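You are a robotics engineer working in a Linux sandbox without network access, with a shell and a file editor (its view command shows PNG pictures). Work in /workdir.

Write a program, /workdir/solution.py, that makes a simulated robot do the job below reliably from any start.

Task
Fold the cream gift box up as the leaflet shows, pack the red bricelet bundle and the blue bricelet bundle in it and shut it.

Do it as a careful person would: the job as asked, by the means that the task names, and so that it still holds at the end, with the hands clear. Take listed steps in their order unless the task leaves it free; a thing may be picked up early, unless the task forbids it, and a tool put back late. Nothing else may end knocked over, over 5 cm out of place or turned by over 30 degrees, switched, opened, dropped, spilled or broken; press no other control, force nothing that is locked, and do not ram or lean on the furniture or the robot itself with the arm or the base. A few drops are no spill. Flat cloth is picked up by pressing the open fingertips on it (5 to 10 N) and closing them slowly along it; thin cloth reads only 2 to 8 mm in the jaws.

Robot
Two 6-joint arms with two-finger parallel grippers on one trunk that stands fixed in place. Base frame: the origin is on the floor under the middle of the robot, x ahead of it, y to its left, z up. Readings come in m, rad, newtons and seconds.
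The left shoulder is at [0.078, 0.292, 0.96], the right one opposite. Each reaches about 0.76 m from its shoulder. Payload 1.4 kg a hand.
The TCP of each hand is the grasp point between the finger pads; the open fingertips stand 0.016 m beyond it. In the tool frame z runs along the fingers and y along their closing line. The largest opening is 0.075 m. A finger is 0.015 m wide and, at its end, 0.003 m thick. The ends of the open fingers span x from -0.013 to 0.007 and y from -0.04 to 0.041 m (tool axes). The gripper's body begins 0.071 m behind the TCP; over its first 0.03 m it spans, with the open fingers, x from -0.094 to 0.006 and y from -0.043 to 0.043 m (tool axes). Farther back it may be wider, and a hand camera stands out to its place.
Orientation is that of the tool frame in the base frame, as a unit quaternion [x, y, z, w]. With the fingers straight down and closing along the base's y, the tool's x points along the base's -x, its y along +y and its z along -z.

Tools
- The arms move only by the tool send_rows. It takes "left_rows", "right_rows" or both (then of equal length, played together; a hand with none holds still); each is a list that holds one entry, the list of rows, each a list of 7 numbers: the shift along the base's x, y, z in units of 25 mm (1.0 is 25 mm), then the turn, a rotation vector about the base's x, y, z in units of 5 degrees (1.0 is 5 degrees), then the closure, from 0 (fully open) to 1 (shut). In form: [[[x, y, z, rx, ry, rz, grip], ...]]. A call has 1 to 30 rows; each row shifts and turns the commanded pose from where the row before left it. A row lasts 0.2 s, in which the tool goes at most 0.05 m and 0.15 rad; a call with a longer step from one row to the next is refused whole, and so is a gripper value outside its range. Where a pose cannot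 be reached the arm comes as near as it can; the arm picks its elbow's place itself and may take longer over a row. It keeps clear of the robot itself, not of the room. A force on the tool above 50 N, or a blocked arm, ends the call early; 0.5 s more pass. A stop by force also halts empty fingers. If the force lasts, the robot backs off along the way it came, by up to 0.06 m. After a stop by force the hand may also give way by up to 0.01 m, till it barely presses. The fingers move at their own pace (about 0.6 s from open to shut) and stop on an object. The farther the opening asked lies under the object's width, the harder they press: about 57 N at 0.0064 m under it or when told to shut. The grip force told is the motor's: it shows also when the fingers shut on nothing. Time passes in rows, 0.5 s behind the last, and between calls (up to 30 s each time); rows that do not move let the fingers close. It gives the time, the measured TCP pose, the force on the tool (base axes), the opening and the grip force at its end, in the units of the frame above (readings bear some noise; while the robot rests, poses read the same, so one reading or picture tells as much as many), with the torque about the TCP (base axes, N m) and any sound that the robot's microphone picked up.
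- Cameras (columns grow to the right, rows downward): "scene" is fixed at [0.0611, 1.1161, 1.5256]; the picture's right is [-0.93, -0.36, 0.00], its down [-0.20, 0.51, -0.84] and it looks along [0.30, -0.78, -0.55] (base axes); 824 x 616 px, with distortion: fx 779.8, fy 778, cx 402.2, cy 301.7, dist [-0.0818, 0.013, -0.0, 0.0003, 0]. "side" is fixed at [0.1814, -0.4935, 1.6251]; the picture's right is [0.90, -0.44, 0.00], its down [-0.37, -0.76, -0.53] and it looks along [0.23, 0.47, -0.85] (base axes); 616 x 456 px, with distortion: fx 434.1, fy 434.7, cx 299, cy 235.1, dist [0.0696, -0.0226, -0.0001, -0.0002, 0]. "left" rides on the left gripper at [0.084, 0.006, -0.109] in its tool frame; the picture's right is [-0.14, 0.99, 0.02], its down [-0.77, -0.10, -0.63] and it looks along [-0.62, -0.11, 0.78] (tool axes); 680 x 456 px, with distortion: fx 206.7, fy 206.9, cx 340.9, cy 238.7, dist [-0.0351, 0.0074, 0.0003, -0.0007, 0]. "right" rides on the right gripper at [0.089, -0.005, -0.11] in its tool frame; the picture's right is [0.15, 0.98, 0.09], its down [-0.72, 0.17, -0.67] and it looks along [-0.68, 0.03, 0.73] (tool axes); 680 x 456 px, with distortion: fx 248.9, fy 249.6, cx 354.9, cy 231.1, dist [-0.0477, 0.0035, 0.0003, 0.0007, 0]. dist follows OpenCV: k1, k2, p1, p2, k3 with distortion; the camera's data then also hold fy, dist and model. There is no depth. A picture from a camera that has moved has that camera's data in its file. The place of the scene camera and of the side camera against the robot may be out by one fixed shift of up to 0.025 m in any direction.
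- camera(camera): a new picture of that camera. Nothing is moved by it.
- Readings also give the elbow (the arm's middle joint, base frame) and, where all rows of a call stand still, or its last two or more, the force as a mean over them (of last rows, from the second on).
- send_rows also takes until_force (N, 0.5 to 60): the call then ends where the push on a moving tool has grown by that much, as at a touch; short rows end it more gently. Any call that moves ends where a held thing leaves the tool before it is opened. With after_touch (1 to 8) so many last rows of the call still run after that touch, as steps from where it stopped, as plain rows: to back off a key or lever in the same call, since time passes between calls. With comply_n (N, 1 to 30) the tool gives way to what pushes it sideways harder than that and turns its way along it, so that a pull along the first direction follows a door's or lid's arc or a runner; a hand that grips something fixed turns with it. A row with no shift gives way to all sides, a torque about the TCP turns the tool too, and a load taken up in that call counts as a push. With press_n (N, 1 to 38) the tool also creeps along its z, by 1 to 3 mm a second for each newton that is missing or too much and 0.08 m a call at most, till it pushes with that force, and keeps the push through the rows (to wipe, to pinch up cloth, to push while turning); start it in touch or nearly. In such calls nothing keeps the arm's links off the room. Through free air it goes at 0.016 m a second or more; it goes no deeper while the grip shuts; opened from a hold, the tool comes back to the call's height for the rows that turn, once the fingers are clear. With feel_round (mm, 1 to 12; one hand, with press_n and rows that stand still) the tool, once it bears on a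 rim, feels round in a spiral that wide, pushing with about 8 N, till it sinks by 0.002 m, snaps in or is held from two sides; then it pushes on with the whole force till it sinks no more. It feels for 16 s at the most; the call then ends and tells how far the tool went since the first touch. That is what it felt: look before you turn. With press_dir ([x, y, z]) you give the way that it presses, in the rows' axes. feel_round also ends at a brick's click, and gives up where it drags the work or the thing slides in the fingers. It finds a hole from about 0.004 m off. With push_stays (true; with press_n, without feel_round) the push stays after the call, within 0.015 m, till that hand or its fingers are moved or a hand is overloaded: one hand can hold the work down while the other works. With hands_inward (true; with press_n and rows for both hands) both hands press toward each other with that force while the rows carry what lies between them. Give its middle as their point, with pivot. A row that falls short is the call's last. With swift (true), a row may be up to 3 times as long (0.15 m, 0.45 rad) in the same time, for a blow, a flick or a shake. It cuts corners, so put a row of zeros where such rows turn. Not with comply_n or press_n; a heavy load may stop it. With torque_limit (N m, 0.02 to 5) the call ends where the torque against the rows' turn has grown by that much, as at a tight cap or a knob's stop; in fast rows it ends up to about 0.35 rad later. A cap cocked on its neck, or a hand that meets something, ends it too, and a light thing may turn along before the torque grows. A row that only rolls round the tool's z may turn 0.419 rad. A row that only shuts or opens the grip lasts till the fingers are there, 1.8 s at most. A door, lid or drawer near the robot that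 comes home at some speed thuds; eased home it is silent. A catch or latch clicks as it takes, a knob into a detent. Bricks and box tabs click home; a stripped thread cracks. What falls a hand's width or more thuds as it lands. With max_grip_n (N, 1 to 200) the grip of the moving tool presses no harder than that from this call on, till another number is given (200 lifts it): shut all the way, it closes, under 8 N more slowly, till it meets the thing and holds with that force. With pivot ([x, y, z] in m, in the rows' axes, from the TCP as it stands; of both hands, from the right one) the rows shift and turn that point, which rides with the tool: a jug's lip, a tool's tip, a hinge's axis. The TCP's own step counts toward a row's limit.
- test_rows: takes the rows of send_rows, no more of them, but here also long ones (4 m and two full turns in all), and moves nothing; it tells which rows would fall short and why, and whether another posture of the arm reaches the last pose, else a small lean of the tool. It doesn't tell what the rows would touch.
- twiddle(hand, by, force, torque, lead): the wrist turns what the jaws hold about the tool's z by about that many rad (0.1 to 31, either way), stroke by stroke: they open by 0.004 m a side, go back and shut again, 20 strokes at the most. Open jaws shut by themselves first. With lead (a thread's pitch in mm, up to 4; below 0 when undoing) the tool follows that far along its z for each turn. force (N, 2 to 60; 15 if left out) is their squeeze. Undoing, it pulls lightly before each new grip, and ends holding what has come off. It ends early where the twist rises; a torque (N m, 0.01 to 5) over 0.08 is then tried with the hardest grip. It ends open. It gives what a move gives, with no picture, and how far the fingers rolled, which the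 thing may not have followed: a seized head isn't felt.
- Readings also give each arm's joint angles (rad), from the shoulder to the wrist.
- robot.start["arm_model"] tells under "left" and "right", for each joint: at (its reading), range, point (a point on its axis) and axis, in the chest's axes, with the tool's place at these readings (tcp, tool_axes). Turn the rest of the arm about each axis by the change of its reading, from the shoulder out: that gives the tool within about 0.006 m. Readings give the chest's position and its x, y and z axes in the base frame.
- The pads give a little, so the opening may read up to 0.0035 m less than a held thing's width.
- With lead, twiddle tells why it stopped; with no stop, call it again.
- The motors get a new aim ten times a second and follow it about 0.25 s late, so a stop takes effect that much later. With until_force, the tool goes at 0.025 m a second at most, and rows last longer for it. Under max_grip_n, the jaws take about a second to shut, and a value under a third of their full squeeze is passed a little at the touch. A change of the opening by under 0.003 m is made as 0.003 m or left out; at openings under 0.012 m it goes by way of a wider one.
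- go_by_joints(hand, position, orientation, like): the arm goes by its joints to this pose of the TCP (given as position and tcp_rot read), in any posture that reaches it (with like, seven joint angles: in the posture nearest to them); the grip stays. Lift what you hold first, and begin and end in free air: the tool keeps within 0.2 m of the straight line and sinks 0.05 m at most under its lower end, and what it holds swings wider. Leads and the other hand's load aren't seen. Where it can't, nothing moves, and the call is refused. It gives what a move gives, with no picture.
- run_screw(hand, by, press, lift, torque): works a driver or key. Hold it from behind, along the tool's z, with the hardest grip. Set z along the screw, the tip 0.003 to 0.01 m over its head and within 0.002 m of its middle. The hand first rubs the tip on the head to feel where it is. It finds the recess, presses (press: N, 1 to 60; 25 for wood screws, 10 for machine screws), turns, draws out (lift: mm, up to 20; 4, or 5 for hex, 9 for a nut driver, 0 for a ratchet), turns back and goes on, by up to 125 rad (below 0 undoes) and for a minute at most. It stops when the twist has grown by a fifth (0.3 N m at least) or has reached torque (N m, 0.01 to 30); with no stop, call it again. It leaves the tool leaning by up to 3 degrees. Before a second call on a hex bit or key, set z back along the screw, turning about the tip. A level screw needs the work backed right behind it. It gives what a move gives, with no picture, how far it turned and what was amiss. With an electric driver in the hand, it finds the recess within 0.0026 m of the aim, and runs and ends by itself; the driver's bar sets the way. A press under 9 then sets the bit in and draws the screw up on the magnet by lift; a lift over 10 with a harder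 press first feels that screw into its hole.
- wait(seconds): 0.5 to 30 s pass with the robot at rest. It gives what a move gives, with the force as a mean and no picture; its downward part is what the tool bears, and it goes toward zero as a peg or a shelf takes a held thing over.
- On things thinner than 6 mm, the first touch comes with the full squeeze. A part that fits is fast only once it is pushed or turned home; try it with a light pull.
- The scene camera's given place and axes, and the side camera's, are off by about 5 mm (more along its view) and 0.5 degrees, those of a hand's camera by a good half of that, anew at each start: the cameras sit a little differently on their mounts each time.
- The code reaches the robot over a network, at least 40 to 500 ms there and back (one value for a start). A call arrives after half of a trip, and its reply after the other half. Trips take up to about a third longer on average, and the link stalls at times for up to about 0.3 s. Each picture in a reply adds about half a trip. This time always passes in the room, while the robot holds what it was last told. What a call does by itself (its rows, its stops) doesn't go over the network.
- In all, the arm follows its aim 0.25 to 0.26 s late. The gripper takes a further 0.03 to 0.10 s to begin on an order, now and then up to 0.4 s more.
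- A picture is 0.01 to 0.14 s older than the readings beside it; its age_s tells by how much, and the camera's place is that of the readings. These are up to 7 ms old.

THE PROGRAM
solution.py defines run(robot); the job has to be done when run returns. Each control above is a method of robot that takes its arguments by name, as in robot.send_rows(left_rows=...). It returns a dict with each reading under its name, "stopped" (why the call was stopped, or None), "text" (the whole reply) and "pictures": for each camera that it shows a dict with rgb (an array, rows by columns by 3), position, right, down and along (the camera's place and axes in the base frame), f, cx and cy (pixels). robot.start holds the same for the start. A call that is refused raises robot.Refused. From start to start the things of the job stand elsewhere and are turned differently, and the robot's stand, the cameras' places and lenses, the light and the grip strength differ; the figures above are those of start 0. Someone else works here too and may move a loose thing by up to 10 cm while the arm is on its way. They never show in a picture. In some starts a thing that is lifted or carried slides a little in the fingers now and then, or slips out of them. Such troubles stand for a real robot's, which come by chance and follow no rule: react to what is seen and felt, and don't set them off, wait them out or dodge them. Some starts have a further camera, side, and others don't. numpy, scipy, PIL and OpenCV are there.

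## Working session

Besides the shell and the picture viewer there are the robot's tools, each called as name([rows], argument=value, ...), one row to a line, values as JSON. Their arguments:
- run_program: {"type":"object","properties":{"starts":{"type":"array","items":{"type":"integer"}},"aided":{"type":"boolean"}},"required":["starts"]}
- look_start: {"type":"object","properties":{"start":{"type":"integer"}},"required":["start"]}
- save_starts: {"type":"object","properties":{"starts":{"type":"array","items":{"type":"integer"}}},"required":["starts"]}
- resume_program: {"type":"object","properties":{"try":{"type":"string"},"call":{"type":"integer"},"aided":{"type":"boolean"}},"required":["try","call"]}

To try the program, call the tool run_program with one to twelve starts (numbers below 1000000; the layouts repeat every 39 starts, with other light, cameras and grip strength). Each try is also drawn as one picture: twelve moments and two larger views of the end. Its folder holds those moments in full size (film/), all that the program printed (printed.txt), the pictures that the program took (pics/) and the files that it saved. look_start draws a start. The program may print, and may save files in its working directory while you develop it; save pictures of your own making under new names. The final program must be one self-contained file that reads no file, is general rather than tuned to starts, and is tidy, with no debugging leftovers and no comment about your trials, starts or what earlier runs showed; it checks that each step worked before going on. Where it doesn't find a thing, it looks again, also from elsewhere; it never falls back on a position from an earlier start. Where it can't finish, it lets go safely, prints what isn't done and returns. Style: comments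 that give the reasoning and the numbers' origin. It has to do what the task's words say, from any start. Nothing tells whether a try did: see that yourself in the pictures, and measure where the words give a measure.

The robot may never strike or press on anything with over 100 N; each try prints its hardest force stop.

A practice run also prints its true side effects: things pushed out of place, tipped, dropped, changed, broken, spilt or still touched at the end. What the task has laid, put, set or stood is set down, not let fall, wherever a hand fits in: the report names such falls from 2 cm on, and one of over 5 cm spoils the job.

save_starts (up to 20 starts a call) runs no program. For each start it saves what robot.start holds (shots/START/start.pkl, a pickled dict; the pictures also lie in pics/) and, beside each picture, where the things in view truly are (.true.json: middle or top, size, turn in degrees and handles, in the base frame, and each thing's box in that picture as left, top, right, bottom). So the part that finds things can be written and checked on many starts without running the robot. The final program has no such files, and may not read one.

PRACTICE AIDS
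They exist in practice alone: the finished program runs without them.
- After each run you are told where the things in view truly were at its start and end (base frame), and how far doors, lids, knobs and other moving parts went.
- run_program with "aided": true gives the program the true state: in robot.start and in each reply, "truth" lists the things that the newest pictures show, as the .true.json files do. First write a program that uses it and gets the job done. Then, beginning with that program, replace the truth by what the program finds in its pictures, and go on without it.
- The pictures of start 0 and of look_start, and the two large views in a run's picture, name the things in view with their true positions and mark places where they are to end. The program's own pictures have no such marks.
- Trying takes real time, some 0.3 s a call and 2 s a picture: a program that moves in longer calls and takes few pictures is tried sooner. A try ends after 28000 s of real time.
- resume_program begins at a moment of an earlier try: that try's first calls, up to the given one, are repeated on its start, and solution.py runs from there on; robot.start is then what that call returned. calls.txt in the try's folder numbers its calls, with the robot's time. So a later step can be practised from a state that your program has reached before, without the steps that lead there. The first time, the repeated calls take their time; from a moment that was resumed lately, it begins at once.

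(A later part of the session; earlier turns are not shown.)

```bash
cd /workdir && cat src/a_head.py src/b_arm.py
```

```text
"""Fold the cream gift box, pack the two bricelet bundles in it and shut it."""
from contextlib import suppress
from functools import partial
from itertools import product
from typing import NamedTuple

import cv2
import numpy as np
from scipy.spatial.transform import Rotation

AHEAD, LEFT, UP = np.eye(3)
NONE = np.zeros(3)


class Setback(Exception):
    """A step did not go as meant; it may be tried again after a new look."""


# --------------------------------------------------------------------------------------
# Geometry. Lengths are in metres, forces in newtons, angles in degrees unless noted.
# --------------------------------------------------------------------------------------

def sin(degrees):
    return np.sin(np.radians(degrees))


def cos(degrees):
    return np.cos(np.radians(degrees))


def norm(vectors):
    return np.linalg.norm(vectors, axis=-1)


def unit(vectors):
    return vectors / np.maximum(norm(vectors), 1e-12)[..., None]


def dot(a, b):
    return np.sum(a * b, axis=-1)


def level(vector):
    return vector * (1 - UP)


def heading(vector):
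    return np.degrees(np.arctan2(vector[1], vector[0]))


def wrapped(degrees, period=360):
    return (degrees + period / 2) % period - period / 2


def from_rotvec(radians):
    return Rotation.from_rotvec(radians).as_matrix()


def to_rotvec(matrix):
    return Rotation.from_matrix(matrix).as_rotvec()


def yawed(degrees):
    return from_rotvec(np.multiply.outer(np.radians(degrees), UP))


def tipped(lean):
    """The turn that leans the vertical along `lean`, by that vector's length in degrees."""
    return from_rotvec(np.radians(np.cross(UP, lean)))


def stance(camera, lean=NONE):
    """Tool axes with the fingers down, the camera on the side `camera`, the wrist leaning."""
    x = unit(level(camera))
    return tipped(lean) @ np.column_stack([x, np.cross(x, UP), -UP])


def span(first, last, step):
    """Even steps from first to last, both included, of at most `step`."""
    return np.linspace(first, last, int(np.ceil(abs(last - first) / step)) + 1)


def fit(residuals, guess, spread, noise, start=None, rounds=3):
    """Robust least squares, held to `guess` within `spread`; gives values and covariance."""
    values = np.array(guess if start is None else start, float)
    spread = np.asarray(spread, float)
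    for _ in range(rounds):
        misses = residuals(values)
        slopes = np.array([(residuals(values + nudge) - misses) / nudge.sum()
                           for nudge in np.diag(spread * 1e-3)])
        weighted = slopes / (noise**2 + misses**2 / 4)
        covariance = np.linalg.inv(weighted @ slopes.T + np.diag(spread**-2))
        values = values - covariance @ (weighted @ misses + (values - guess) / spread**2)
    return values, covariance


# --------------------------------------------------------------------------------------
# The arms
# --------------------------------------------------------------------------------------

# Sizes, joint ranges (rad) and the crook of the forearm (rad) are those of the arm model.
SHOULDER = np.array([0.06, 0.3, 0.96])
SHOULDER_PLATE = np.array([[-0.08, -0.45, 0.81], [0.18, 0.45, 0.91]])  # corners, 15 mm to spare
SHOULDER_LINK, UPPER_ARM, FOREARM, WRIST_LINK = 0.02, 0.264, 0.2522, 0.074
CROOK = 0.24
WRIST_TO_TCP = np.array([0.044, 0.0, 0.166])
CAMERA_ON_TOOL = np.array([0.09, 0.0, -0.115])
BODY_ON_TOOL = np.array([-0.04, 0.0, -0.08])
FINGERTIP = 0.016
WIDE = 0.075
# 0.02 rad inside the stops; the elbow stays 0.18 rad short of straight, where it is singular.
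JOINT_MIN = np.array([-2.56, -1.515, CROOK + 0.18, -1.515, 0.055, -2.04])
JOINT_MAX = np.array([3.0, 2.04, 3.03, 1.515, 3.085, 2.04])
# Room that a pose should leave to these stops (rad), for pushes and for the arm's errors.
JOINT_ROOM = np.array([0.2, 0.2, 0.6, 0.3, 0.3, 0.25])
# Each joint is a spring (N m/rad) that trails its aim by its friction (rad), and its
# weight holds it a little to one side (rad). So a push is had by aiming beyond the place.
JOINT_SPRING = np.array([80.0, 80.0, 80.0, 10.0, 10.0, 10.0])
JOINT_FRICTION = np.array([0.005, 0.014, 0.012, 0.007, 0.007, 0.006])
JOINT_SAG = np.array([-0.001, 0.0, -0.007, 0.006, 0.0, -0.003])


class Arm:
    """Kinematics of one arm; `side` is +1 for the left one and -1 for the right one."""

    def __init__(self, side):
        self.shoulder = SHOULDER * [1, side, 1]
        self.sense = np.array([-side, 1, 1, 1, -side, -side])

    def joints(self, tcp, axes):
        """Joint angles (rad), elbow up, for one pose or a stack of poses."""
        x, z = axes[..., 0], axes[..., 2]
        wrist = tcp - axes @ WRIST_TO_TCP - self.shoulder
        out = unit(level(wrist))
        pitch = np.arctan2(dot(z, out), z[..., 2]) % (2 * np.pi)
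        far = norm(level(wrist)) - SHOULDER_LINK - WRIST_LINK * np.sin(pitch)
        high = wrist[..., 2] - WRIST_LINK * np.cos(pitch)
        cosine = (far**2 + high**2 - UPPER_ARM**2 - FOREARM**2) / (2 * UPPER_ARM * FOREARM)
        bend = np.arccos(np.clip(cosine, -1, 1))
        lift = np.arctan2(far, high) - np.arctan2(
            FOREARM * np.sin(bend), UPPER_ARM + FOREARM * np.cos(bend))
        unrolled = out * np.cos(pitch)[..., None] - UP * np.sin(pitch)[..., None]
        sense = self.sense[0]
        return np.stack([
            sense * np.arctan2(wrist[..., 1], wrist[..., 0]),
            lift,
            bend + CROOK,
            pitch - lift - bend - CROOK,
            np.pi / 2 - sense * np.arcsin(dot(z, np.cross(UP, out))),
            sense * np.arctan2(dot(np.cross(unrolled, x), z), dot(unrolled, x))], axis=-1)

    def chain(self, joints):
        """A point on each joint's axis, and the axis."""
        out = from_rotvec(UP * joints[0] * self.sense[0]) @ AHEAD
        across = np.cross(UP, out)
        pitch = joints[1:4].sum()
        upper, fore, wrist, unrolled = (
            out * np.sin(angle) + UP * np.cos(angle)
            for angle in (joints[1], joints[1] + joints[2] - CROOK, pitch, pitch + np.pi / 2))
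        along = wrist * np.sin(joints[4]) + across * np.cos(joints[4]) * self.sense[4]
        points = np.cumsum([self.shoulder, SHOULDER_LINK * out, UPPER_ARM * upper,
                            FOREARM * fore, WRIST_LINK * wrist, NONE], axis=0)
        return points, np.array([UP, across, across, across, unrolled, along]) * self.sense[:, None]

    def pose(self, joints):
        points, axes = self.chain(joints)
        z = axes[5] * self.sense[5]
        x = from_rotvec(axes[5] * joints[5]) @ axes[4] * self.sense[4]
        tool = np.column_stack([x, np.cross(z, x), z])
        return points[5] + tool @ WRIST_TO_TCP, tool

    def jacobian(self, joints, point):
        points, axes = self.chain(joints)
        return np.vstack([np.cross(axes, point - points).T, axes.T])


class To(NamedTuple):
    """A waypoint of a hand. What is left out stays as it is; To(rows=n) is a pause."""
    tip: np.ndarray = None      # place of the leading fingertip
    axes: np.ndarray = None     # tool axes
    jaws: float = None          # opening
    push: np.ndarray = None     # force that the tip is to exert
    twist: float = None         # torque about the vertical, N m
    rows: int = 0               # rows of 0.2 s to take; 0 leaves it to the speed
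    over: float = None          # go up to this height, across, and down, instead of straight
    finger: np.ndarray = None   # from now on the tip on this side leads; NONE: the middle


class Hand:
    """One hand, steered by the true place of a fingertip and the force it is to exert."""

    def __init__(self, rig, name, side):
        self.rig, self.name, self.arm = rig, name, Arm(side)
        self.outward = LEFT * side
        self.flaws = np.zeros(12)   # errors of the joints' zeros, of the arm's place and turn
        self.mount = np.zeros(6)    # shift and turn of the camera on its bracket
        self.finger = 0             # the leading tip: -1 or +1 along the tool's y, 0 between
        self.jaws = self.opening
        self.take_stock()

    def take_stock(self):
        """Take the pose that is read as the one that is aimed at, as the robot does at a stop."""
        self.sent = self.reading()
        self.tcp, self.axes = self.corrected(*self.sent)
        self.push, self.twist = NONE, 0.0
        self.joints, self.trailing = self.arm.joints(*self.sent), np.zeros(6)

    def reading(self):
        reply = self.rig.reply
        return (np.array(reply[self.name + "_position"], float),
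                Rotation.from_quat(reply[self.name + "_tcp_rot"]).as_matrix())

    def error(self, tcp, axes):
        error = self.arm.jacobian(self.arm.joints(tcp, axes), tcp) @ self.flaws[:6] + self.flaws[6:]
        return error[:3], from_rotvec(error[3:])

    def corrected(self, tcp, axes):
        shift, turn = self.error(tcp, axes)
        return tcp + shift, turn @ axes

    def uncorrected(self, tcp, axes):
        guess = tcp, axes
        for _ in range(2):
            shift, turn = self.error(*guess)
            guess = tcp - shift, turn.T @ axes
        return guess

    def lead(self, jaws):
        """The leading fingertip in the tool frame."""
        return np.array([0.0, self.finger * jaws / 2, FINGERTIP])

    @property
    def tip(self):
        """Where the leading fingertip has got to."""
        tcp, axes = self.corrected(*self.reading())
        return tcp + axes @ self.lead(self.jaws)

    @property
    def aim(self):
        """Where the leading fingertip was last sent."""
        return self.tcp + self.axes @ self.lead(self.jaws)

    @property
    def opening(self):
        return self.rig.reply[self.name + "_gripper_width"]

    def command(self, tip, axes, jaws, push, twist):
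        """The pose to ask of the robot so that the tip comes to this place with this push."""
        lead = self.lead(jaws)
        self.tcp, self.axes, self.jaws = tip - axes @ lead, axes, jaws
        self.push, self.twist = push, twist
        tcp, axes = self.uncorrected(self.tcp, axes)
        tip = tcp + axes @ lead
        # High up or far out, wrist or elbow near their stops: lean toward the shoulder instead.
        for _ in range(40):
            joints = self.arm.joints(tip - axes @ lead, axes)
            excess = max(joints[3] - JOINT_MAX[3] + 0.025, JOINT_MIN[2] + 0.08 - joints[2])
            if excess < 0.002:
                break
            axes = from_rotvec(-self.arm.chain(joints)[1][1] * min(0.4 * excess, 0.03)) @ axes
        # Friction changes sides within 0.012 rad of a joint's turning back.
        self.trailing = np.clip(self.trailing + (joints - self.joints) / 0.006, -1, 1)
        self.joints = joints
        torques = self.arm.jacobian(joints, tip).T @ np.r_[push, UP * twist]
        aims = joints + JOINT_FRICTION * self.trailing + JOINT_SAG + torques / JOINT_SPRING
        return self.arm.pose(np.clip(aims, JOINT_MIN, JOINT_MAX))

    def steps(self, way, speed):
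        """Shift, turn (rad) and closure for each row along these waypoints."""
        steps = []
        for point in way:
            if point.finger is not None:
                axes = self.axes if point.axes is None else point.axes
                self.finger = np.sign(axes[:, 1] @ point.finger)
            if point.over is not None:
                steps += self.steps(self.detour(point), speed)
                continue
            start = To(self.aim, self.axes, self.jaws, self.push, self.twist)
            goal = To(*(old if new is None else new for old, new in zip(start, point)))
            shift, turn = goal.tip - start.tip, to_rotvec(goal.axes @ start.axes.T)
            # A push grows by 2 N a row at most, so that the soft arm does not overshoot.
            rows = point.rows or int(np.ceil(max(
                1, norm(shift) / (0.2 * speed), norm(turn) / min(0.12, 2 * speed),
                norm(goal.push - start.push) / 2)))
            for part in np.arange(1, rows + 1) / rows:
                blend = [old + (new - old) * part for old, new in zip(start[2:5], goal[2:5])]
                tcp, axes = self.command(
                    start.tip + shift * part, from_rotvec(turn * part) @ start.axes, *blend)
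                steps.append(np.r_[tcp - self.sent[0], to_rotvec(axes @ self.sent[1].T),
                                   np.clip(1 - self.jaws / WIDE, 0, 1)])
                self.sent = tcp, axes
        return steps

    def detour(self, goal):
        here = level(self.aim) + UP * max(goal.over, self.aim[2])
        there = level(goal.tip) + UP * max(goal.over, goal.tip[2])
        way = [To(here, push=NONE, twist=0.0)]
        # The shorter way round may lead through the wrist's stop: go by the middle of its range.
        if abs(self.arm.joints(there, goal.axes)[5] - self.joints[5]) > 2.2:
            middle = (here + there) / 2
            way.append(To(middle, stance(self.arm.shoulder - middle)))
        return way + [To(there, goal.axes, goal.jaws), To(goal.tip)]

    def move(self, *way, **options):
        self.rig.move({self: way}, **options)

    def strain(self, tips, axes):
        """For a stack of poses: 0 where the arm has room to spare, over 1 where it has none."""
        tcp = tips - axes[..., 2] * FINGERTIP
        middle = np.unravel_index(norm(level(tcp) - AHEAD * 0.35 - self.outward * 0.15).argmin(),
                                  tcp.shape[:-1])
        axes = np.broadcast_to(axes, tcp.shape + (3,))
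        shift, turn = self.error(tcp[middle], axes[middle])
        tcp, axes = tcp - shift, turn.T @ axes
        joints = self.arm.joints(tcp, axes)
        room = np.minimum(joints - JOINT_MIN, JOINT_MAX - joints)
        wrist, body, camera = (tcp + axes @ part for part in (-WRIST_TO_TCP, BODY_ON_TOOL, CAMERA_ON_TOOL))
        nearest = np.minimum(body[..., 0] - 0.055, camera[..., 0] - 0.02)
        cramped = np.maximum(0, 1 - (nearest - SHOULDER_PLATE[1, 0]) / 0.04)
        # Once the elbow is straight, only the wrist's distance tells how far out of reach it is.
        stretched = np.maximum(0, norm(level(wrist - self.arm.shoulder)) - 0.5) * (room[..., 2] < 0) / 0.03
        return np.sum(np.maximum(0, 1 - room / JOINT_ROOM)**2, axis=-1) + cramped**2 + stretched

    def balls(self):
        """Centres and radii of balls that cover the arm, to tell what it hides in a picture."""
        tcp, axes = self.corrected(*self.reading())
        links = self.arm.chain(self.arm.joints(tcp, axes))[0]
        half = self.opening / 2
        rods = [([0, s * (half + 0.002), 0.012], [-0.012, s * (half + 0.013), -0.05], 0.007, 0.02)
                for s in (-1, 1)]                                               # fingers
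        rods += [([-0.04, -0.03, -0.08], [-0.04, 0.03, -0.08], 0.042, 0.042),   # their slide
                 ([-0.044, 0, -0.09], [-0.044, 0, -0.2], 0.05, 0.05),           # motor and wrist
                 ([0, 0, -0.12], CAMERA_ON_TOOL, 0.014, 0.024)]                 # camera
        rods = [(tcp + axes @ a, tcp + axes @ b, *radii) for a, b, *radii in rods]
        rods += [(a, b, 0.06, 0.06) for a, b in zip(links[1:4], links[2:5])]
        return np.vstack([np.linspace(np.r_[a, ra], np.r_[b, rb], 8) for a, b, ra, rb in rods])


class Rig:
    """Both hands and the link to the robot."""

    def __init__(self, robot):
        self.robot, self.reply = robot, robot.start
        self.hands = [Hand(self, "left", 1), Hand(self, "right", -1)]
        self.fixed_cameras = {}  # true place and axes of those that have been gauged
        self.clicks = 0
        self.in_step = True      # whether the robot aims where the hands think that it does

    def move(self, ways, speed=0.1, **options):
        """Lead one hand or both, together, along their waypoints."""
        self.in_step = False
        steps = {hand: hand.steps(way, speed) for hand, way in ways.items()}
        rows = {hand: [] for hand in ways}
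        for index in range(max(map(len, steps.values()))):
            now = {hand: own[index] if index < len(own) else np.r_[np.zeros(6), own[-1][6]]
                   for hand, own in steps.items()}
            # A row may be 0.05 m and 0.15 rad long, in units of 25 mm and 5 degrees.
            parts = 1 + int(max(max(norm(s[:3]) / 0.048, norm(s[3:6]) / 0.145) for s in now.values()))
            for hand, step in now.items():
                row = np.r_[step[:3] / 0.025 / parts, np.degrees(step[3:6]) / 5 / parts, step[6]]
                rows[hand] += [row.tolist()] * parts
        for first in range(0, max(map(len, rows.values())), 30):
            batch = {hand.name + "_rows": [own[first:first + 30]] for hand, own in rows.items()}
            self.send(**batch, **options)
            if self.reply["stopped"] or "short by" in self.reply["text"]:
                raise Setback(f"a move ended early ({self.reply['stopped'] or 'out of room'})")
        self.in_step = True

    def send(self, **arguments):
        self.reply = self.robot.send_rows(**arguments)
        self.clicks += str(self.reply.get("heard")).count("click")

    def free_hands(self, height):
        """Take off all pushes where the tips have got to, open the jaws a little, and rise."""
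        if self.in_step:
            with suppress(Setback, self.robot.Refused):
                self.move({hand: [To(hand.tip, push=NONE, twist=0.0, rows=7),
                                  To(jaws=min(hand.opening + 0.015, WIDE), rows=3),
                                  To(level(hand.tip) + UP * max(height, hand.tip[2]))] for hand in self.hands})
        if not self.in_step:
            self.regain_step(height)

    def regain_step(self, height):
        """After a move that ended early, the pose that the robot aims at is no longer known.

        So each hand gives way to what it touches and rises; a move by joints then sets the aim.
        """
        grips = {hand.name + "_rows": max(0.0, 0.8 - hand.opening / WIDE) for hand in self.hands}

        def rising(step, count):
            return {name: [[[0, 0, step / 0.025, 0, 0, 0, grip]] * count] for name, grip in grips.items()}

        for name, rows in rising(0, 15).items():
            self.send(**{name: rows}, comply_n=1, max_grip_n=200)
        # Rising together, neither hand gets into the other's way.
        for _ in range(4):
            if min(hand.tip[2] for hand in self.hands) < height - 0.03:
                self.send(**rising(0.01, 5))
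        for hand in self.hands:
            place = AHEAD * 0.32 + hand.outward * max(0.25, hand.tip @ hand.outward) + UP * 0.95
            for _ in range(2):
                with suppress(self.robot.Refused):
                    self.reply = self.robot.go_by_joints(
                        hand=hand.name, position=place.tolist(),
                        orientation=Rotation.from_matrix(stance(-AHEAD)).as_quat().tolist())
                    break
            hand.jaws = hand.opening
            hand.take_stock()
        self.in_step = True
```

```bash
cd /workdir && cat src/c_box.py src/g_fold.py
```

```text
# --------------------------------------------------------------------------------------
# The box
# --------------------------------------------------------------------------------------

NEAR, FAR = -1, 1
CARD = 0.003    # thickness of the card
RIM = 0.0068    # the strip between the front wall and the inner wall


class Panel(NamedTuple):
    parent: object
    hinge: np.ndarray      # a point on its crease, in the flat blank
    out: np.ndarray        # from the crease into the panel
    corners: np.ndarray


class Pattern:
    """The die cut of the blank for a width, depth and height.

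    Box frame: the origin is under the middle of the floor, y points to the lid, x along the
    front wall. The allowances, in mm, are read off rectified pictures of the flat blank.
    """

    def __init__(self, width, depth, height):
        self.size = np.array([width, depth, height])
        w, d, h = self.size * [500, 500, 1000]
        ear = d - 3.2
        front_ear, back_ear = -ear - 0.72 * w, ear + h + 6
        rim, inner = -d - h, -d - h - RIM * 1000
        end = inner - h + 2
        lid, flap, wing = d + h, 3 * d + h - 10, w - 4.4
        wing_edge = wing + h - 8.5
        wall_cut = [(w + h, -ear), (w + h, ear)]
        front_ear_cut = [(w + 4, front_ear), (w + h - 13, front_ear),
                         (w + h - 2, front_ear + 20), (w + h - 2, -ear)]
        back_ear_cut = [(w + h - 2, ear), (w + h - 2, back_ear - 20),
                        (w + h - 13, back_ear), (w + 4, back_ear)]
        inner_cut = [(w - 4.5, end), (w - 2, inner)]
        wing_cut = [(wing, lid), ((wing + wing_edge) / 2, lid + 17), (wing_edge, lid + h),
                    (wing_edge, flap - 21), (wing, flap - 7)]
        flap_cut = [(wing - 3, flap), (wing - 16, flap + h - 9)]
        tab_cut = [(0.34 * w, end), (0.35 * w, end - 3), (0.75 * w, end - 3), (0.76 * w, end)]

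        def metres(points):
            return np.c_[np.array(points) / 1000, np.full(len(points), CARD / 2)]

        def whole(half):
            return metres(half + [(-x, y) for x, y in half[::-1]])

        def across(parent, y, half):
            return Panel(parent, metres([(0, y)])[0], LEFT * np.sign(y), whole(half))

        self.outline = whole(tab_cut + inner_cut + [(w - 2, rim), (w + 4, rim)] + front_ear_cut
                             + wall_cut + back_ear_cut + wing_cut + [(wing, flap)] + flap_cut)
        self.panels = {
            "floor": Panel(None, NONE, LEFT, whole([(w, -d), (w, d)])),
            "front": across("floor", -d, [(w - 2, rim), (w - 2, -d)]),
            "rim": across("front", rim, [(w - 2, inner), (w - 2, rim)]),
            "inner": across("rim", inner, inner_cut),
            "back": across("floor", d, [(w - 2, d), (w - 2, lid)]),
            "lid": across("back", lid, [(wing, lid), (wing, flap)]),
            "flap": across("lid", flap, flap_cut)}
        for side in (NEAR, FAR):
            flip = np.array([side, 1, 1])
            for name, parent, hinge, out, corners in (
                    ("wall", "floor", (w, 0), AHEAD, [(w, -ear)] + wall_cut + [(w, ear)]),
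                    ("front ear", ("wall", side), (w, -ear), -LEFT, [(w + 4, -ear)] + front_ear_cut),
                    ("back ear", ("wall", side), (w, ear), LEFT, back_ear_cut + [(w + 4, ear)]),
                    ("wing", "lid", (wing, lid), AHEAD, wing_cut)):
                self.panels[name, side] = Panel(
                    parent, metres([hinge])[0] * flip, out * flip, (metres(corners) * flip)[::side])


def edge_stations(corners, step=0.006):
    """Weights that give evenly spread points on a polygon's longer sides, and their directions."""
    points, directions = [], []
    ends = np.eye(len(corners))
    for first, second in zip(ends, np.roll(ends, -1, axis=0)):
        length = norm((second - first) @ corners)
        count = int(length / step) - 1
        for part in np.arange(1, count + 1) / (count + 1) if count > 0 else ():
            points.append(first + (second - first) * part)
            directions.append((second - first) / length)
    return np.array(points), np.array(directions)


class Box:
    """Where the box lies, and how far each crease is folded.

    The blank is symmetric, so x may always point away from the robot: with the lid to the
    robot's right (`way` is -1) the box frame is the mirror image of the one with it to the left.
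    """

    def __init__(self, pattern, centre, yaw):
        self.pattern, self.centre = pattern, centre
        self.width, self.depth, self.height = pattern.size
        self.way = 1 if cos(yaw) > 0 else -1
        self.yaw = wrapped(yaw, 180)
        self.folds = dict.fromkeys(pattern.panels, 0.0)
        self.stations = {name: [weights @ panel.corners for weights in edge_stations(panel.corners, 0.008)]
                         for name, panel in pattern.panels.items()}

    def axes_at(self, yaw):
        return yawed(yaw) * [1, self.way, 1]

    @property
    def axes(self):
        return self.axes_at(self.yaw)

    def to_base(self, points):
        return points @ self.axes.T + self.centre

    def from_base(self, points):
        return (points - self.centre) @ self.axes

    def frames(self, folds):
        """Turn and shift of each panel from the flat; any fold may be an array of angles."""
        frames = {None: (np.eye(3)[None], NONE[None, None])}
        for name, panel in self.pattern.panels.items():
            turn, shift = frames[panel.parent]
            own = tipped(np.outer(folds[name], panel.out)) @ turn
            frames[name] = own, shift + panel.hinge[None] @ (turn - own)
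        del frames[None]
        return frames

    def edges(self, frames):
        """Points on all edges and creases, and their directions, in the box frame."""
        count = max(len(turn) for turn, _ in frames.values())
        stack = np.zeros((count, 1, 1))
        points = [stack + self.stations[name][0] @ turn + shift for name, (turn, shift) in frames.items()]
        directions = [stack + self.stations[name][1] @ turn for name, (turn, _) in frames.items()]
        return np.hstack(points), np.hstack(directions)

    def footprint(self):
        """Points on the table under the box's edges, in the box frame."""
        return level(self.edges(self.frames(self.folds))[0][0, ::2])

    def in_sight(self, frames, points, eye):
        """Which of these points no panel hides from the eye."""
        seen = np.ones(points.shape[:-1], bool)
        for name, (turn, shift) in frames.items():
            corners = self.pattern.panels[name].corners
            flat, flat_eye = ((place - shift) @ turn.swapaxes(1, 2) - UP * CARD / 2
                              for place in (points, eye))
            behind = flat[..., 2] * np.sign(flat_eye[..., 2]) < -0.8 * CARD
            flat, ray = flat[behind], (flat_eye - flat)[behind]
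            crossing = flat - ray * flat[:, 2:] / ray[:, 2:]
            inward = np.cross(UP, np.roll(corners, -1, axis=0) - corners)
            seen[behind] &= np.any(crossing @ inward.T < dot(corners, inward), axis=1)
        return seen


class BoxHand:
    """A hand, led in the frame of the box."""

    def __init__(self, hand, box):
        self.hand, self.box, self.name = hand, box, hand.name

    @property
    def tip(self):
        return self.box.from_base(self.hand.tip)

    @property
    def aim(self):
        return self.box.from_base(self.hand.aim)

    def steps(self, way, speed):
        box = self.box
        to_base = dict(tip=box.to_base, axes=lambda axes: box.axes @ axes * [1, box.way, 1],
                       push=box.axes.dot, finger=box.axes.dot, twist=lambda twist: twist * box.way,
                       over=lambda height: height + box.centre[2])
        return self.hand.steps([point._replace(**{
            field: convert(getattr(point, field)) for field, convert in to_base.items()
            if getattr(point, field) is not None}) for point in way], speed)

    def move(self, *way, **options):
        self.hand.rig.move({self: way}, **options)


# --------------------------------------------------------------------------------------
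# The folds. All places and directions here are in the frame of the box.
# --------------------------------------------------------------------------------------

X, Y = AHEAD, LEFT
END = {TRAY: -Y, LID: Y}  # each hand leans toward its own end, away from the other hand


def at(x, y, z=0.0):
    return np.array([x, y, z])


def holding(role, lean=41):
    """The gripper's body, which stands out opposite the camera, turns away from the other hand."""
    return stance(-END[role] * 0.3 - X, END[role] * lean - X * 8)


def astride(lean):
    """The jaws open along y, and the wrist leans along y by this angle."""
    return tipped(Y * lean) @ stance(-X, -X * 6)


def scooping(out, side, lean):
    """The flat pad of the outer finger faces a panel's edge, undercutting it by 8 degrees."""
    return tipped(out * 8) @ stance(side, side * lean)


class Crease(NamedTuple):
    """A crease seen along its line; angles count from the flat panel upward."""
    hinge: np.ndarray
    out: np.ndarray

    def ray(self, angle):
        return self.out * cos(angle) + UP * sin(angle)

    def at(self, radius, angle):
        return self.hinge + radius * self.ray(angle)

    def radius(self, point):
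        return np.hypot((point - self.hinge) @ UP, (point - self.hinge) @ self.out)

    def angle(self, point):
        return np.degrees(np.arctan2((point - self.hinge) @ UP, (point - self.hinge) @ self.out))


class Folds:
    """The hands' moves for each fold.

    A fresh crease gives at about 0.25 N m, which is 5 N at a wall's edge, and is soft after
    that. Let go, it springs back to 0.6 of the angle at which it was held for two seconds: a
    wall that is to stand upright has to be bent to 155 degrees or more.
    """

    def __init__(self, bench):
        self.rig, self.box, self.hands = bench.rig, bench.box, bench.hands
        self.width, self.depth, self.height = self.box.pattern.size
        self.lid_start = self.depth / 2 + self.height
        self.lid_length = self.depth - 0.01
        self.lid_end = self.lid_start + self.lid_length
        self.flap = self.height - 0.009
        self.wing = self.height - 0.0085
        self.front = Crease(at(-0.008, -self.depth / 2, CARD / 2), -Y)
        self.rim = at(-0.008, (RIM - self.depth) / 2, self.height)

    def hold(self, hand, place, force, axes):
        hand.move(To(place + UP * 0.015, axes, 0.0, over=HIGH, finger=NONE), speed=0.15)
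        hand.move(To(place - UP * 0.002), To(push=-UP * force), speed=0.03)

    def withdraw(self):
        """Take the push off gently where the tips have got to, and go straight up."""
        self.rig.move({hand: [To(hand.tip, push=NONE, rows=7),
                              To(level(hand.tip) + UP * max(HIGH, hand.tip[2]))] for hand in self.hands})

    @staticmethod
    def check_pinch(hand, thickness=CARD):
        """The pads give by a millimetre or so."""
        if abs(hand.hand.opening + 0.001 - thickness) > 0.5 * thickness:
            raise Setback(f"the jaws closed to {hand.hand.opening * 1000:.1f} mm")

    @staticmethod
    def touch_down(worker, crease, height, axes):
        """Set the outer finger on the table before a panel's edge; the inner one spans the panel.

        Gives the crease at the height of the table as it was felt.
        """
        place = crease.at(height + 0.011, 0)
        worker.move(To(place + UP * 0.012, axes, height + 0.02, over=HIGH, finger=crease.out), speed=0.15)
        worker.move(To(place - UP * 0.004, rows=5), To(push=-UP * 4, rows=3))
        return Crease(level(crease.hinge) + UP * worker.tip[2], crease.out)

    def scoop(self, worker, holder, crease, height):
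        """Break a flat panel's crease by friction: push on its edge toward the crease, and rise."""
        out, held = crease.out, -UP * 26
        # A push that misses the holding finger would spin the blank round it.
        toward = level(holder.aim - worker.tip)
        aside = toward / -(toward @ out) + out
        # Pressed hard on the table, the finger would stick, jump, and hop over the edge.
        self.rig.move({worker: [To(crease.at(height + 0.011, 0), push=-UP * 2.5, rows=2),
                                To(crease.at(height - 0.002, 0), push=(aside - out) * 3 - UP * 2, rows=7),
                                To(push=(aside - out) * 8 - UP * 2, rows=7)],
                       holder: [To(push=held, rows=9), To(push=held - (aside - out) * 2, rows=7)]})
        # The fingertip holds about half of its push sideways, so the push grows with the load.
        self.rig.move({worker: [To(crease.at(height - 0.002, angle), rows=1,
                                   push=crease.ray(angle + 90) * np.interp(angle, [0, 20], [-2, 4])
                                   + (aside - crease.ray(angle)) * np.interp(angle, [0, 16], [8, 15]))
                                for angle in span(2, 42, 2)] + [To(rows=4)],
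                       holder: [To(push=held - (aside - out) * 6, rows=8)]})
        NOTE("scoop", crease.radius(worker.tip) / height, crease.angle(worker.tip), crease.hinge[2] * 1000)
        self.rig.move({worker: [To(worker.tip, push=NONE), To(worker.tip + crease.ray(35) * 0.012)],
                       holder: [To(push=held, rows=7)]})

    @staticmethod
    def crank(worker, crease, radius, goal, stride):
        """Push a panel round to an angle, always square to where the finger has got to."""
        force, angle = 3.0, crease.angle(worker.tip)
        for _ in range(20):
            if angle >= goal:
                return
            worker.move(To(crease.at(radius, angle + stride), push=crease.ray(angle + 100) * force, rows=3))
            before, angle = angle, crease.angle(worker.tip)
            if angle - before < 0.4 * stride:
                force = min(force + 1.5, 14)

    def fold_over(self, role, crease, height, axes, raised, goal, press=0):
        """Bend a panel till the finger is at `goal`, then press it on down with `press`."""
        worker, holder = self.hands[role], self.hands[1 - role]
        if not raised:
            self.scoop(worker, holder, self.touch_down(worker, crease, height, axes), height)
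        crease = self.touch_down(worker, crease, height, axes)
        holder.move(To(push=-UP * 26))
        # The edge now stands off the table and meets the pad higher up; it rolls on the pad
        # till the fingertip lies against the panel.
        radius, lower = 0.7 * height, 0.3 * height * crease.ray(82)
        worker.move(To(crease.at(height + 0.012, 0), push=NONE, rows=3),
                    To(crease.at(height, 20) - lower, push=-crease.out * 6, rows=6),
                    *(To(crease.at(height, angle) - lower, rows=1,
                         jaws=np.interp(angle, [20, 70], [height + 0.02, 0.04]),
                         push=crease.ray(angle + 90) * 4 - crease.ray(angle) * 6 * cos(angle))
                      for angle in span(22, 82, 5)))
        self.crank(worker, crease, radius, goal, 15 if press else 8)
        if press:
            worker.move(To(crease.at(radius, 164), push=crease.ray(254) * press))
        worker.move(To(rows=12))
        NOTE("pressed", crease.angle(worker.tip), crease.radius(worker.tip) / height)
        self.rig.move({worker: [To(worker.tip, push=NONE)]
                       + [To(crease.at(radius, angle)) for angle in span(goal - 10, 70, 25)]
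                       + [To(crease.at(height + 0.015, 75))],
                       holder: [To(push=-UP * 14, rows=5)]}, speed=0.05)
        self.withdraw()

    def wall_grips(self, side):
        crease = Crease(at(side * self.width / 2, -0.012), side * X)
        return crease, scooping(side * X, -Y, 24), at(-side * (self.width / 2 - 0.035), 0.02)

    def wall(self, side):
        crease, axes, held = self.wall_grips(side)
        self.hold(self.hands[LID], held, 14, holding(LID))
        # From 135 degrees on the ears lie on the blank and have to be bent back: hence 21 N.
        self.fold_over(TRAY, crease, self.height, axes, self.box.folds["wall", side] > 9, 135, 21)

    def wing_grips(self, side):
        crease = Crease(at(side * (self.width / 2 - 0.0044), self.lid_end - 0.06), side * X)
        return crease, scooping(side * X, Y, 24), at(-side * (self.width / 2 - 0.04), self.lid_end - 0.085)

    def lid_wing(self, side):
        crease, axes, held = self.wing_grips(side)
        self.hold(self.hands[TRAY], held, 14, holding(TRAY))
        self.fold_over(LID, crease, self.wing, axes, self.box.folds["wing", side] > 9, 135, 9)

    def flap_grips(self):
        return Crease(at(0, self.lid_end), Y), scooping(Y, -X, 8), at(0, self.lid_start + 0.06)

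    def lid_flap(self):
        """The flap is left springy, at some 65 degrees: its friction is what keeps the lid shut."""
        crease, axes, held = self.flap_grips()
        self.hold(self.hands[TRAY], held, 14, astride(-28))
        self.fold_over(LID, crease, self.flap, axes, self.box.folds["flap"] > 9, 95)

    def ear_pose(self, side, end, angle, radius=0.04):
        """Tip and axes that pinch an ear from above when it is turned in by this angle."""
        along = end * Y * cos(angle) - side * X * sin(angle)
        corner = at(side * self.width / 2, end * (self.depth / 2 - CARD), self.height - 0.0195)
        return corner + along * radius, stance(side * along)

    def ear_holder(self):
        return at(0, self.lid_start + 0.08), holding(LID, 26)

    def ear(self, side, end):
        worker, holder = self.hands
        place, axes = self.ear_holder()
        self.hold(holder, place, 10, axes)
        now = self.box.folds["back ear" if end > 0 else "front ear", side]
        first = max(now, 10)
        # The wrist cannot turn as far back as the ear may stand, so the wide jaws gather it in.
        around = self.ear_pose(side, end, max(now, 0.7 * now), 0.033)[0]
        axes = self.ear_pose(side, end, first)[1]
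        worker.move(To(around + UP * 0.04, axes, 0.07 if now < 10 else 0.04, over=HIGH, finger=NONE), speed=0.15)
        worker.move(To(around), To(*self.ear_pose(side, end, first, 0.033), 0.025, rows=5),
                    To(*self.ear_pose(side, end, first), rows=2), To(jaws=0.0, rows=3), speed=0.06)
        self.check_pinch(worker)
        worker.move(*(To(*self.ear_pose(side, end, angle), twist=0.07 * side * end, rows=1)
                      for angle in span(first, 165, 7)), To(rows=10))
        NOTE("twist")
        worker.move(*(To(*self.ear_pose(side, end, angle), twist=0.0, rows=1) for angle in span(165, 98, 7)),
                    To(jaws=0.02, rows=3))
        self.withdraw()

    def front_grips(self):
        """Where the lid's hand lifts the near wall, and where it then holds the floor."""
        return ((at(-self.width / 2, 0.01, self.height - 0.02), stance(Y, Y * 15)),
                (at(0, self.depth / 2 - 0.056), stance(Y, Y * 35)))

    def bend_front(self):
        """Raise front and inner wall as one, and bend the inner wall over the ears.

        This long panel would buckle if it were scooped, so the box is tilted to get under it.
        """
        worker, holder = self.hands
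        front, length = self.front, 2 * self.height + 0.005
        (wall, pinching), floor = self.front_grips()
        self.rig.move({holder: [To(wall + UP * 0.04, pinching, 0.045, over=HIGH, finger=NONE)],
                       worker: [To(front.at(length + 0.025, 0) + UP * 0.008, astride(-45), 0.04,
                                   over=HIGH, finger=-Y)]}, speed=0.15)
        holder.move(To(wall), To(jaws=0.0, rows=4), To(wall + UP * 0.02, tipped(Y * 3) @ pinching, rows=4),
                    speed=0.06)
        NOTE("tilt", holder.hand.opening * 1000)
        worker.move(To(front.at(length - 0.016, 0) + UP * 0.005), speed=0.05)
        holder.move(To(wall + UP * 0.008), To(jaws=0.03, rows=4), To(wall + UP * 0.055), speed=0.06)
        self.hold(holder, floor[0], 22, floor[1])
        worker.move(*(To(front.at(length - 0.02, angle), astride(np.interp(angle, [30, 88], [-45, -5])),
                         push=front.ray(angle + 90) * 3, rows=1) for angle in span(8, 88, 4)))
        NOTE("up")
        top = Crease(front.at(self.height, 90), -Y)
        worker.move(*(To(top.at(0.034, angle), push=top.ray(angle + 90) * 6 + Y * 2, rows=1)
                      for angle in span(95, 210, 4)), To(rows=8))
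        NOTE("over")
        worker.move(To(worker.tip, push=NONE),
                    *(To(top.at(0.034, angle) - Y * 0.0002 * (200 - angle)) for angle in span(200, 100, 20)),
                    To(top.at(0.058, 20)))
        self.withdraw()

    def lock_front(self):
        """Take front and inner wall between the jaws, squeeze them together, press the tabs home."""
        worker, holder = self.hands
        front, radius = self.front, self.height - 0.012
        floor = self.front_grips()[1]
        self.hold(holder, floor[0], 22, floor[1])
        worker.move(To(front.at(self.height + 0.01, 10), astride(-48), 0.07, over=0.11, finger=-Y), speed=0.15)
        # The outer finger raises the front wall while the inner one reaches over the inner wall.
        worker.move(*(To(front.at(radius, angle), push=front.ray(angle + 90) * min(3, angle / 25), rows=1)
                      for angle in span(12, 84, 6)))
        NOTE("up")
        worker.move(To(front.at(radius, 88), astride(-30), 0.048, Y * 3, rows=5), To(rows=2),
                    To(push=(Y - UP) * 3, rows=1), To(axes=astride(0), jaws=0.042, rows=7))
        NOTE("over")
        for depth, jaws in ((0.022, 0.036), (0.03, 0.026), (0.034, 0.014)):
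            worker.move(To(front.at(self.height - depth, 90) - Y * CARD, jaws=jaws, push=Y * 2 - UP * 10, rows=4))
        NOTE("tuck", worker.hand.opening * 1000)
        # The tabs scrape over the floor; rocking the wall outward lifts them on to their slots.
        worker.move(To(self.rim - UP * 0.0325, jaws=0.0, push=-UP * 4, rows=2, finger=NONE), To(rows=4),
                    To(axes=astride(-5), push=NONE, rows=4), To(rows=2))
        NOTE("rock", worker.hand.opening * 1000)
        worker.move(To(axes=astride(2), rows=4))
        NOTE("rock", worker.hand.opening * 1000)
        felt = self.rim + Y * (worker.tip - self.rim)[1]
        # A light squeeze keeps the tabs over their slots, yet lets the inner wall slip down.
        worker.move(To(rows=5), max_grip_n=14)
        NOTE("light", worker.hand.opening * 1000)
        worker.move(To(push=-UP * 14), To(rows=2))
        NOTE("light", worker.hand.opening * 1000)
        worker.move(To(level(worker.aim) + UP * 0.008, push=-UP * 28), To(rows=2))
        NOTE("slip", worker.hand.opening * 1000)
        worker.move(To(level(worker.aim) + UP * worker.tip[2], push=-UP * 3, rows=6))
        worker.move(To(jaws=0.03, push=NONE, rows=4), To(felt + UP * 0.025), max_grip_n=200)
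        NOTE("open")
        # Only a push on the inner wall's own edge, which is 3 mm wide, drives the tabs down.
        for aside in (0.004, 0.007, 0.001, 0.01):
            edge = felt + at(0, aside, 0.004)
            if self.rig.clicks >= 2:
                break
            worker.move(To(edge + UP * 0.016, astride(0), 0.003, rows=4), To(edge, rows=4), To(push=-UP * 8), To(rows=1))
            if worker.tip[2] > self.height - 0.008:
                worker.move(To(push=-UP * 28, rows=6), To(rows=2))
            NOTE("press", aside)
            worker.move(To(worker.tip, push=NONE, rows=5), To(edge + UP * 0.016))
        self.withdraw()

    def reach_under_lid(self, end):
        """Tilt the box by its front wall, and slide a finger in under the lid's end at y = `end`.

        The tray's hand goes on holding the front wall. Gives the back wall's crease.
        """
        holder, worker = self.hands
        grip, edge = self.rim - UP * 0.03, at(self.rim[0], end)
        self.rig.move({holder: [To(grip + UP * 0.05, astride(0), 0.045, over=0.1, finger=NONE)],
                       worker: [To(edge + at(0, 0.018, 0.008), astride(45), WIDE, over=HIGH, finger=Y)]},
                      speed=0.15)
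        tilted = self.front.hinge + tipped(-Y * 7) @ (grip - self.front.hinge)
        holder.move(To(grip), To(jaws=0.0, rows=4), To(tilted, astride(-7), rows=4), speed=0.06)
        NOTE("tilt", holder.hand.opening * 1000)
        slid = Y * (holder.tip - tilted)[1]
        worker.move(To(edge + slid + at(0, -0.018, 0.006), push=-Y), speed=0.05)
        holder.move(To(grip + slid, astride(0), push=-UP * 10, rows=6))
        NOTE("under")
        return Crease(at(self.rim[0], self.depth / 2 + (holder.tip - grip)[1]), Y)

    def bend_back(self):
        """Raise the back wall by pulling the lid up by its flap, and lay it down again.

        The pull keeps the lid straight, so that it is the crease at the floor that gives.
        """
        holder, worker = self.hands
        back = self.reach_under_lid(self.lid_end + self.flap)

        def flap(angle):
            return back.at(self.height + self.lid_length, angle) + back.ray(45) * (self.flap - 0.022)

        worker.move(To(flap(12), jaws=0.0, push=NONE, rows=6), To(rows=2))
        NOTE("pinch", worker.hand.opening * 1000)
        for first, last in ((14, 92), (90, 4)):
            angles, sense = span(first, last, 3), np.sign(last - first)
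            self.rig.move({
                worker: [To(flap(a), push=back.ray(a) * 4 + back.ray(a + 90) * sense, rows=1) for a in angles],
                holder: [To(push=-UP * 10 - Y * 3 * cos(a), rows=1) for a in angles]})
            NOTE("arc")
        worker.move(To(flap(1), push=-UP * 2, rows=2), To(rows=8), To(jaws=0.03, push=NONE, rows=4),
                    To(flap(1) + back.ray(45) * 0.05))
        holder.move(To(jaws=0.03, push=NONE, rows=5))
        self.withdraw()

    def shut(self):
        """Swing the lid up and over, bend its flap in behind the front wall, and press it down."""
        front_hand, back_hand = self.hands
        back = self.reach_under_lid(self.lid_end)
        rim = level(front_hand.tip) + UP * self.height
        front_hand.move(To(jaws=0.03, push=NONE, rows=7))
        self.hold(front_hand, rim, 10, astride(-35))
        hinge, radius = Crease(back.at(self.height, 90), Y), self.lid_length - 0.042
        back_hand.move(*(To(back.at(self.height + radius + np.interp(angle, [0, 50], [0.02, 0]), angle),
                            push=back.ray(angle + 90), rows=1) for angle in span(2, 89, 3)))
        NOTE("up")
        back_hand.move(*(To(hinge.at(radius, angle), astride(np.interp(angle, [90, 135], [45, 55])),
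                            push=hinge.ray(angle + 90) * 1.5, rows=1) for angle in span(93, 135, 3)),
                       To(jaws=0.0, rows=6),
                       *(To(hinge.at(radius, angle), push=hinge.ray(angle + 90) * 1.5, rows=1)
                         for angle in span(138, 144, 2)))
        NOTE("lid")

        def on_flap(angle, outside, depth=0.025):
            return hinge.at(self.lid_length + outside, angle) + hinge.ray(angle + 90) * depth

        # One finger goes before the flap and the other on the lid, which frees the other hand
        # to back the box up.
        front_hand.move(To(front_hand.tip, push=NONE, rows=5), To(front_hand.tip + at(0, -0.04, 0.02)),
                        To(on_flap(145, 0.08, -0.005), finger=-Y),
                        To(on_flap(145, 0.06, -0.005), astride(5), 0.06),
                        To(on_flap(145, 0.025, 0.01)), To(on_flap(148, 0.025)))
        NOTE("straddle")
        stop = back.at(self.height - 0.018, 90) + Y * 0.005
        back_hand.move(To(back_hand.aim + hinge.ray(45) * 0.03, push=NONE),
                       To(stop + at(0, 0.03, 0.05), astride(25)), To(stop + Y * 0.025), To(stop, push=-Y * 2))
        NOTE("backed")
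        for outside, force in ((0.008, 1), (-0.008, 2), (-0.008, 4), (-0.008, 6)):
            self.rig.move({front_hand: [To(on_flap(149, outside), push=-hinge.ray(149) * force, rows=4)],
                           back_hand: [To(push=-Y * max(2, 0.85 * force), rows=4)]})
            NOTE("bend", force)
            if (front_hand.tip - on_flap(149, 0) - (back_hand.tip - stop)) @ hinge.ray(149) < -0.004:
                break
        front_hand.move(*(To(on_flap(angle, -0.008), astride(154 - angle), rows=2,
                             push=hinge.ray(angle + 90) - hinge.ray(angle) * force)
                          for angle in span(151, 167, 2)))
        NOTE("in")
        self.rig.move({front_hand: [To(front_hand.tip, push=NONE, rows=3), To(on_flap(167, 0.02), rows=4),
                                    To(on_flap(167, 0.03, -0.02))],
                       back_hand: [To(back_hand.tip, push=-Y, rows=3)]})
        NOTE("off")
        top = at(0, 0.035 - self.depth / 2, self.height + CARD)
        front_hand.move(To(top + UP * 0.045, astride(-20), 0.0, over=0.12, finger=NONE))
        front_hand.move(To(top), To(rows=10), speed=0.03)
        NOTE("pressed")
        self.rig.move({front_hand: [To(top + UP * 0.05)], back_hand: [To(stop + Y * 0.03, push=NONE)]}, speed=0.03)
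        self.withdraw()
```

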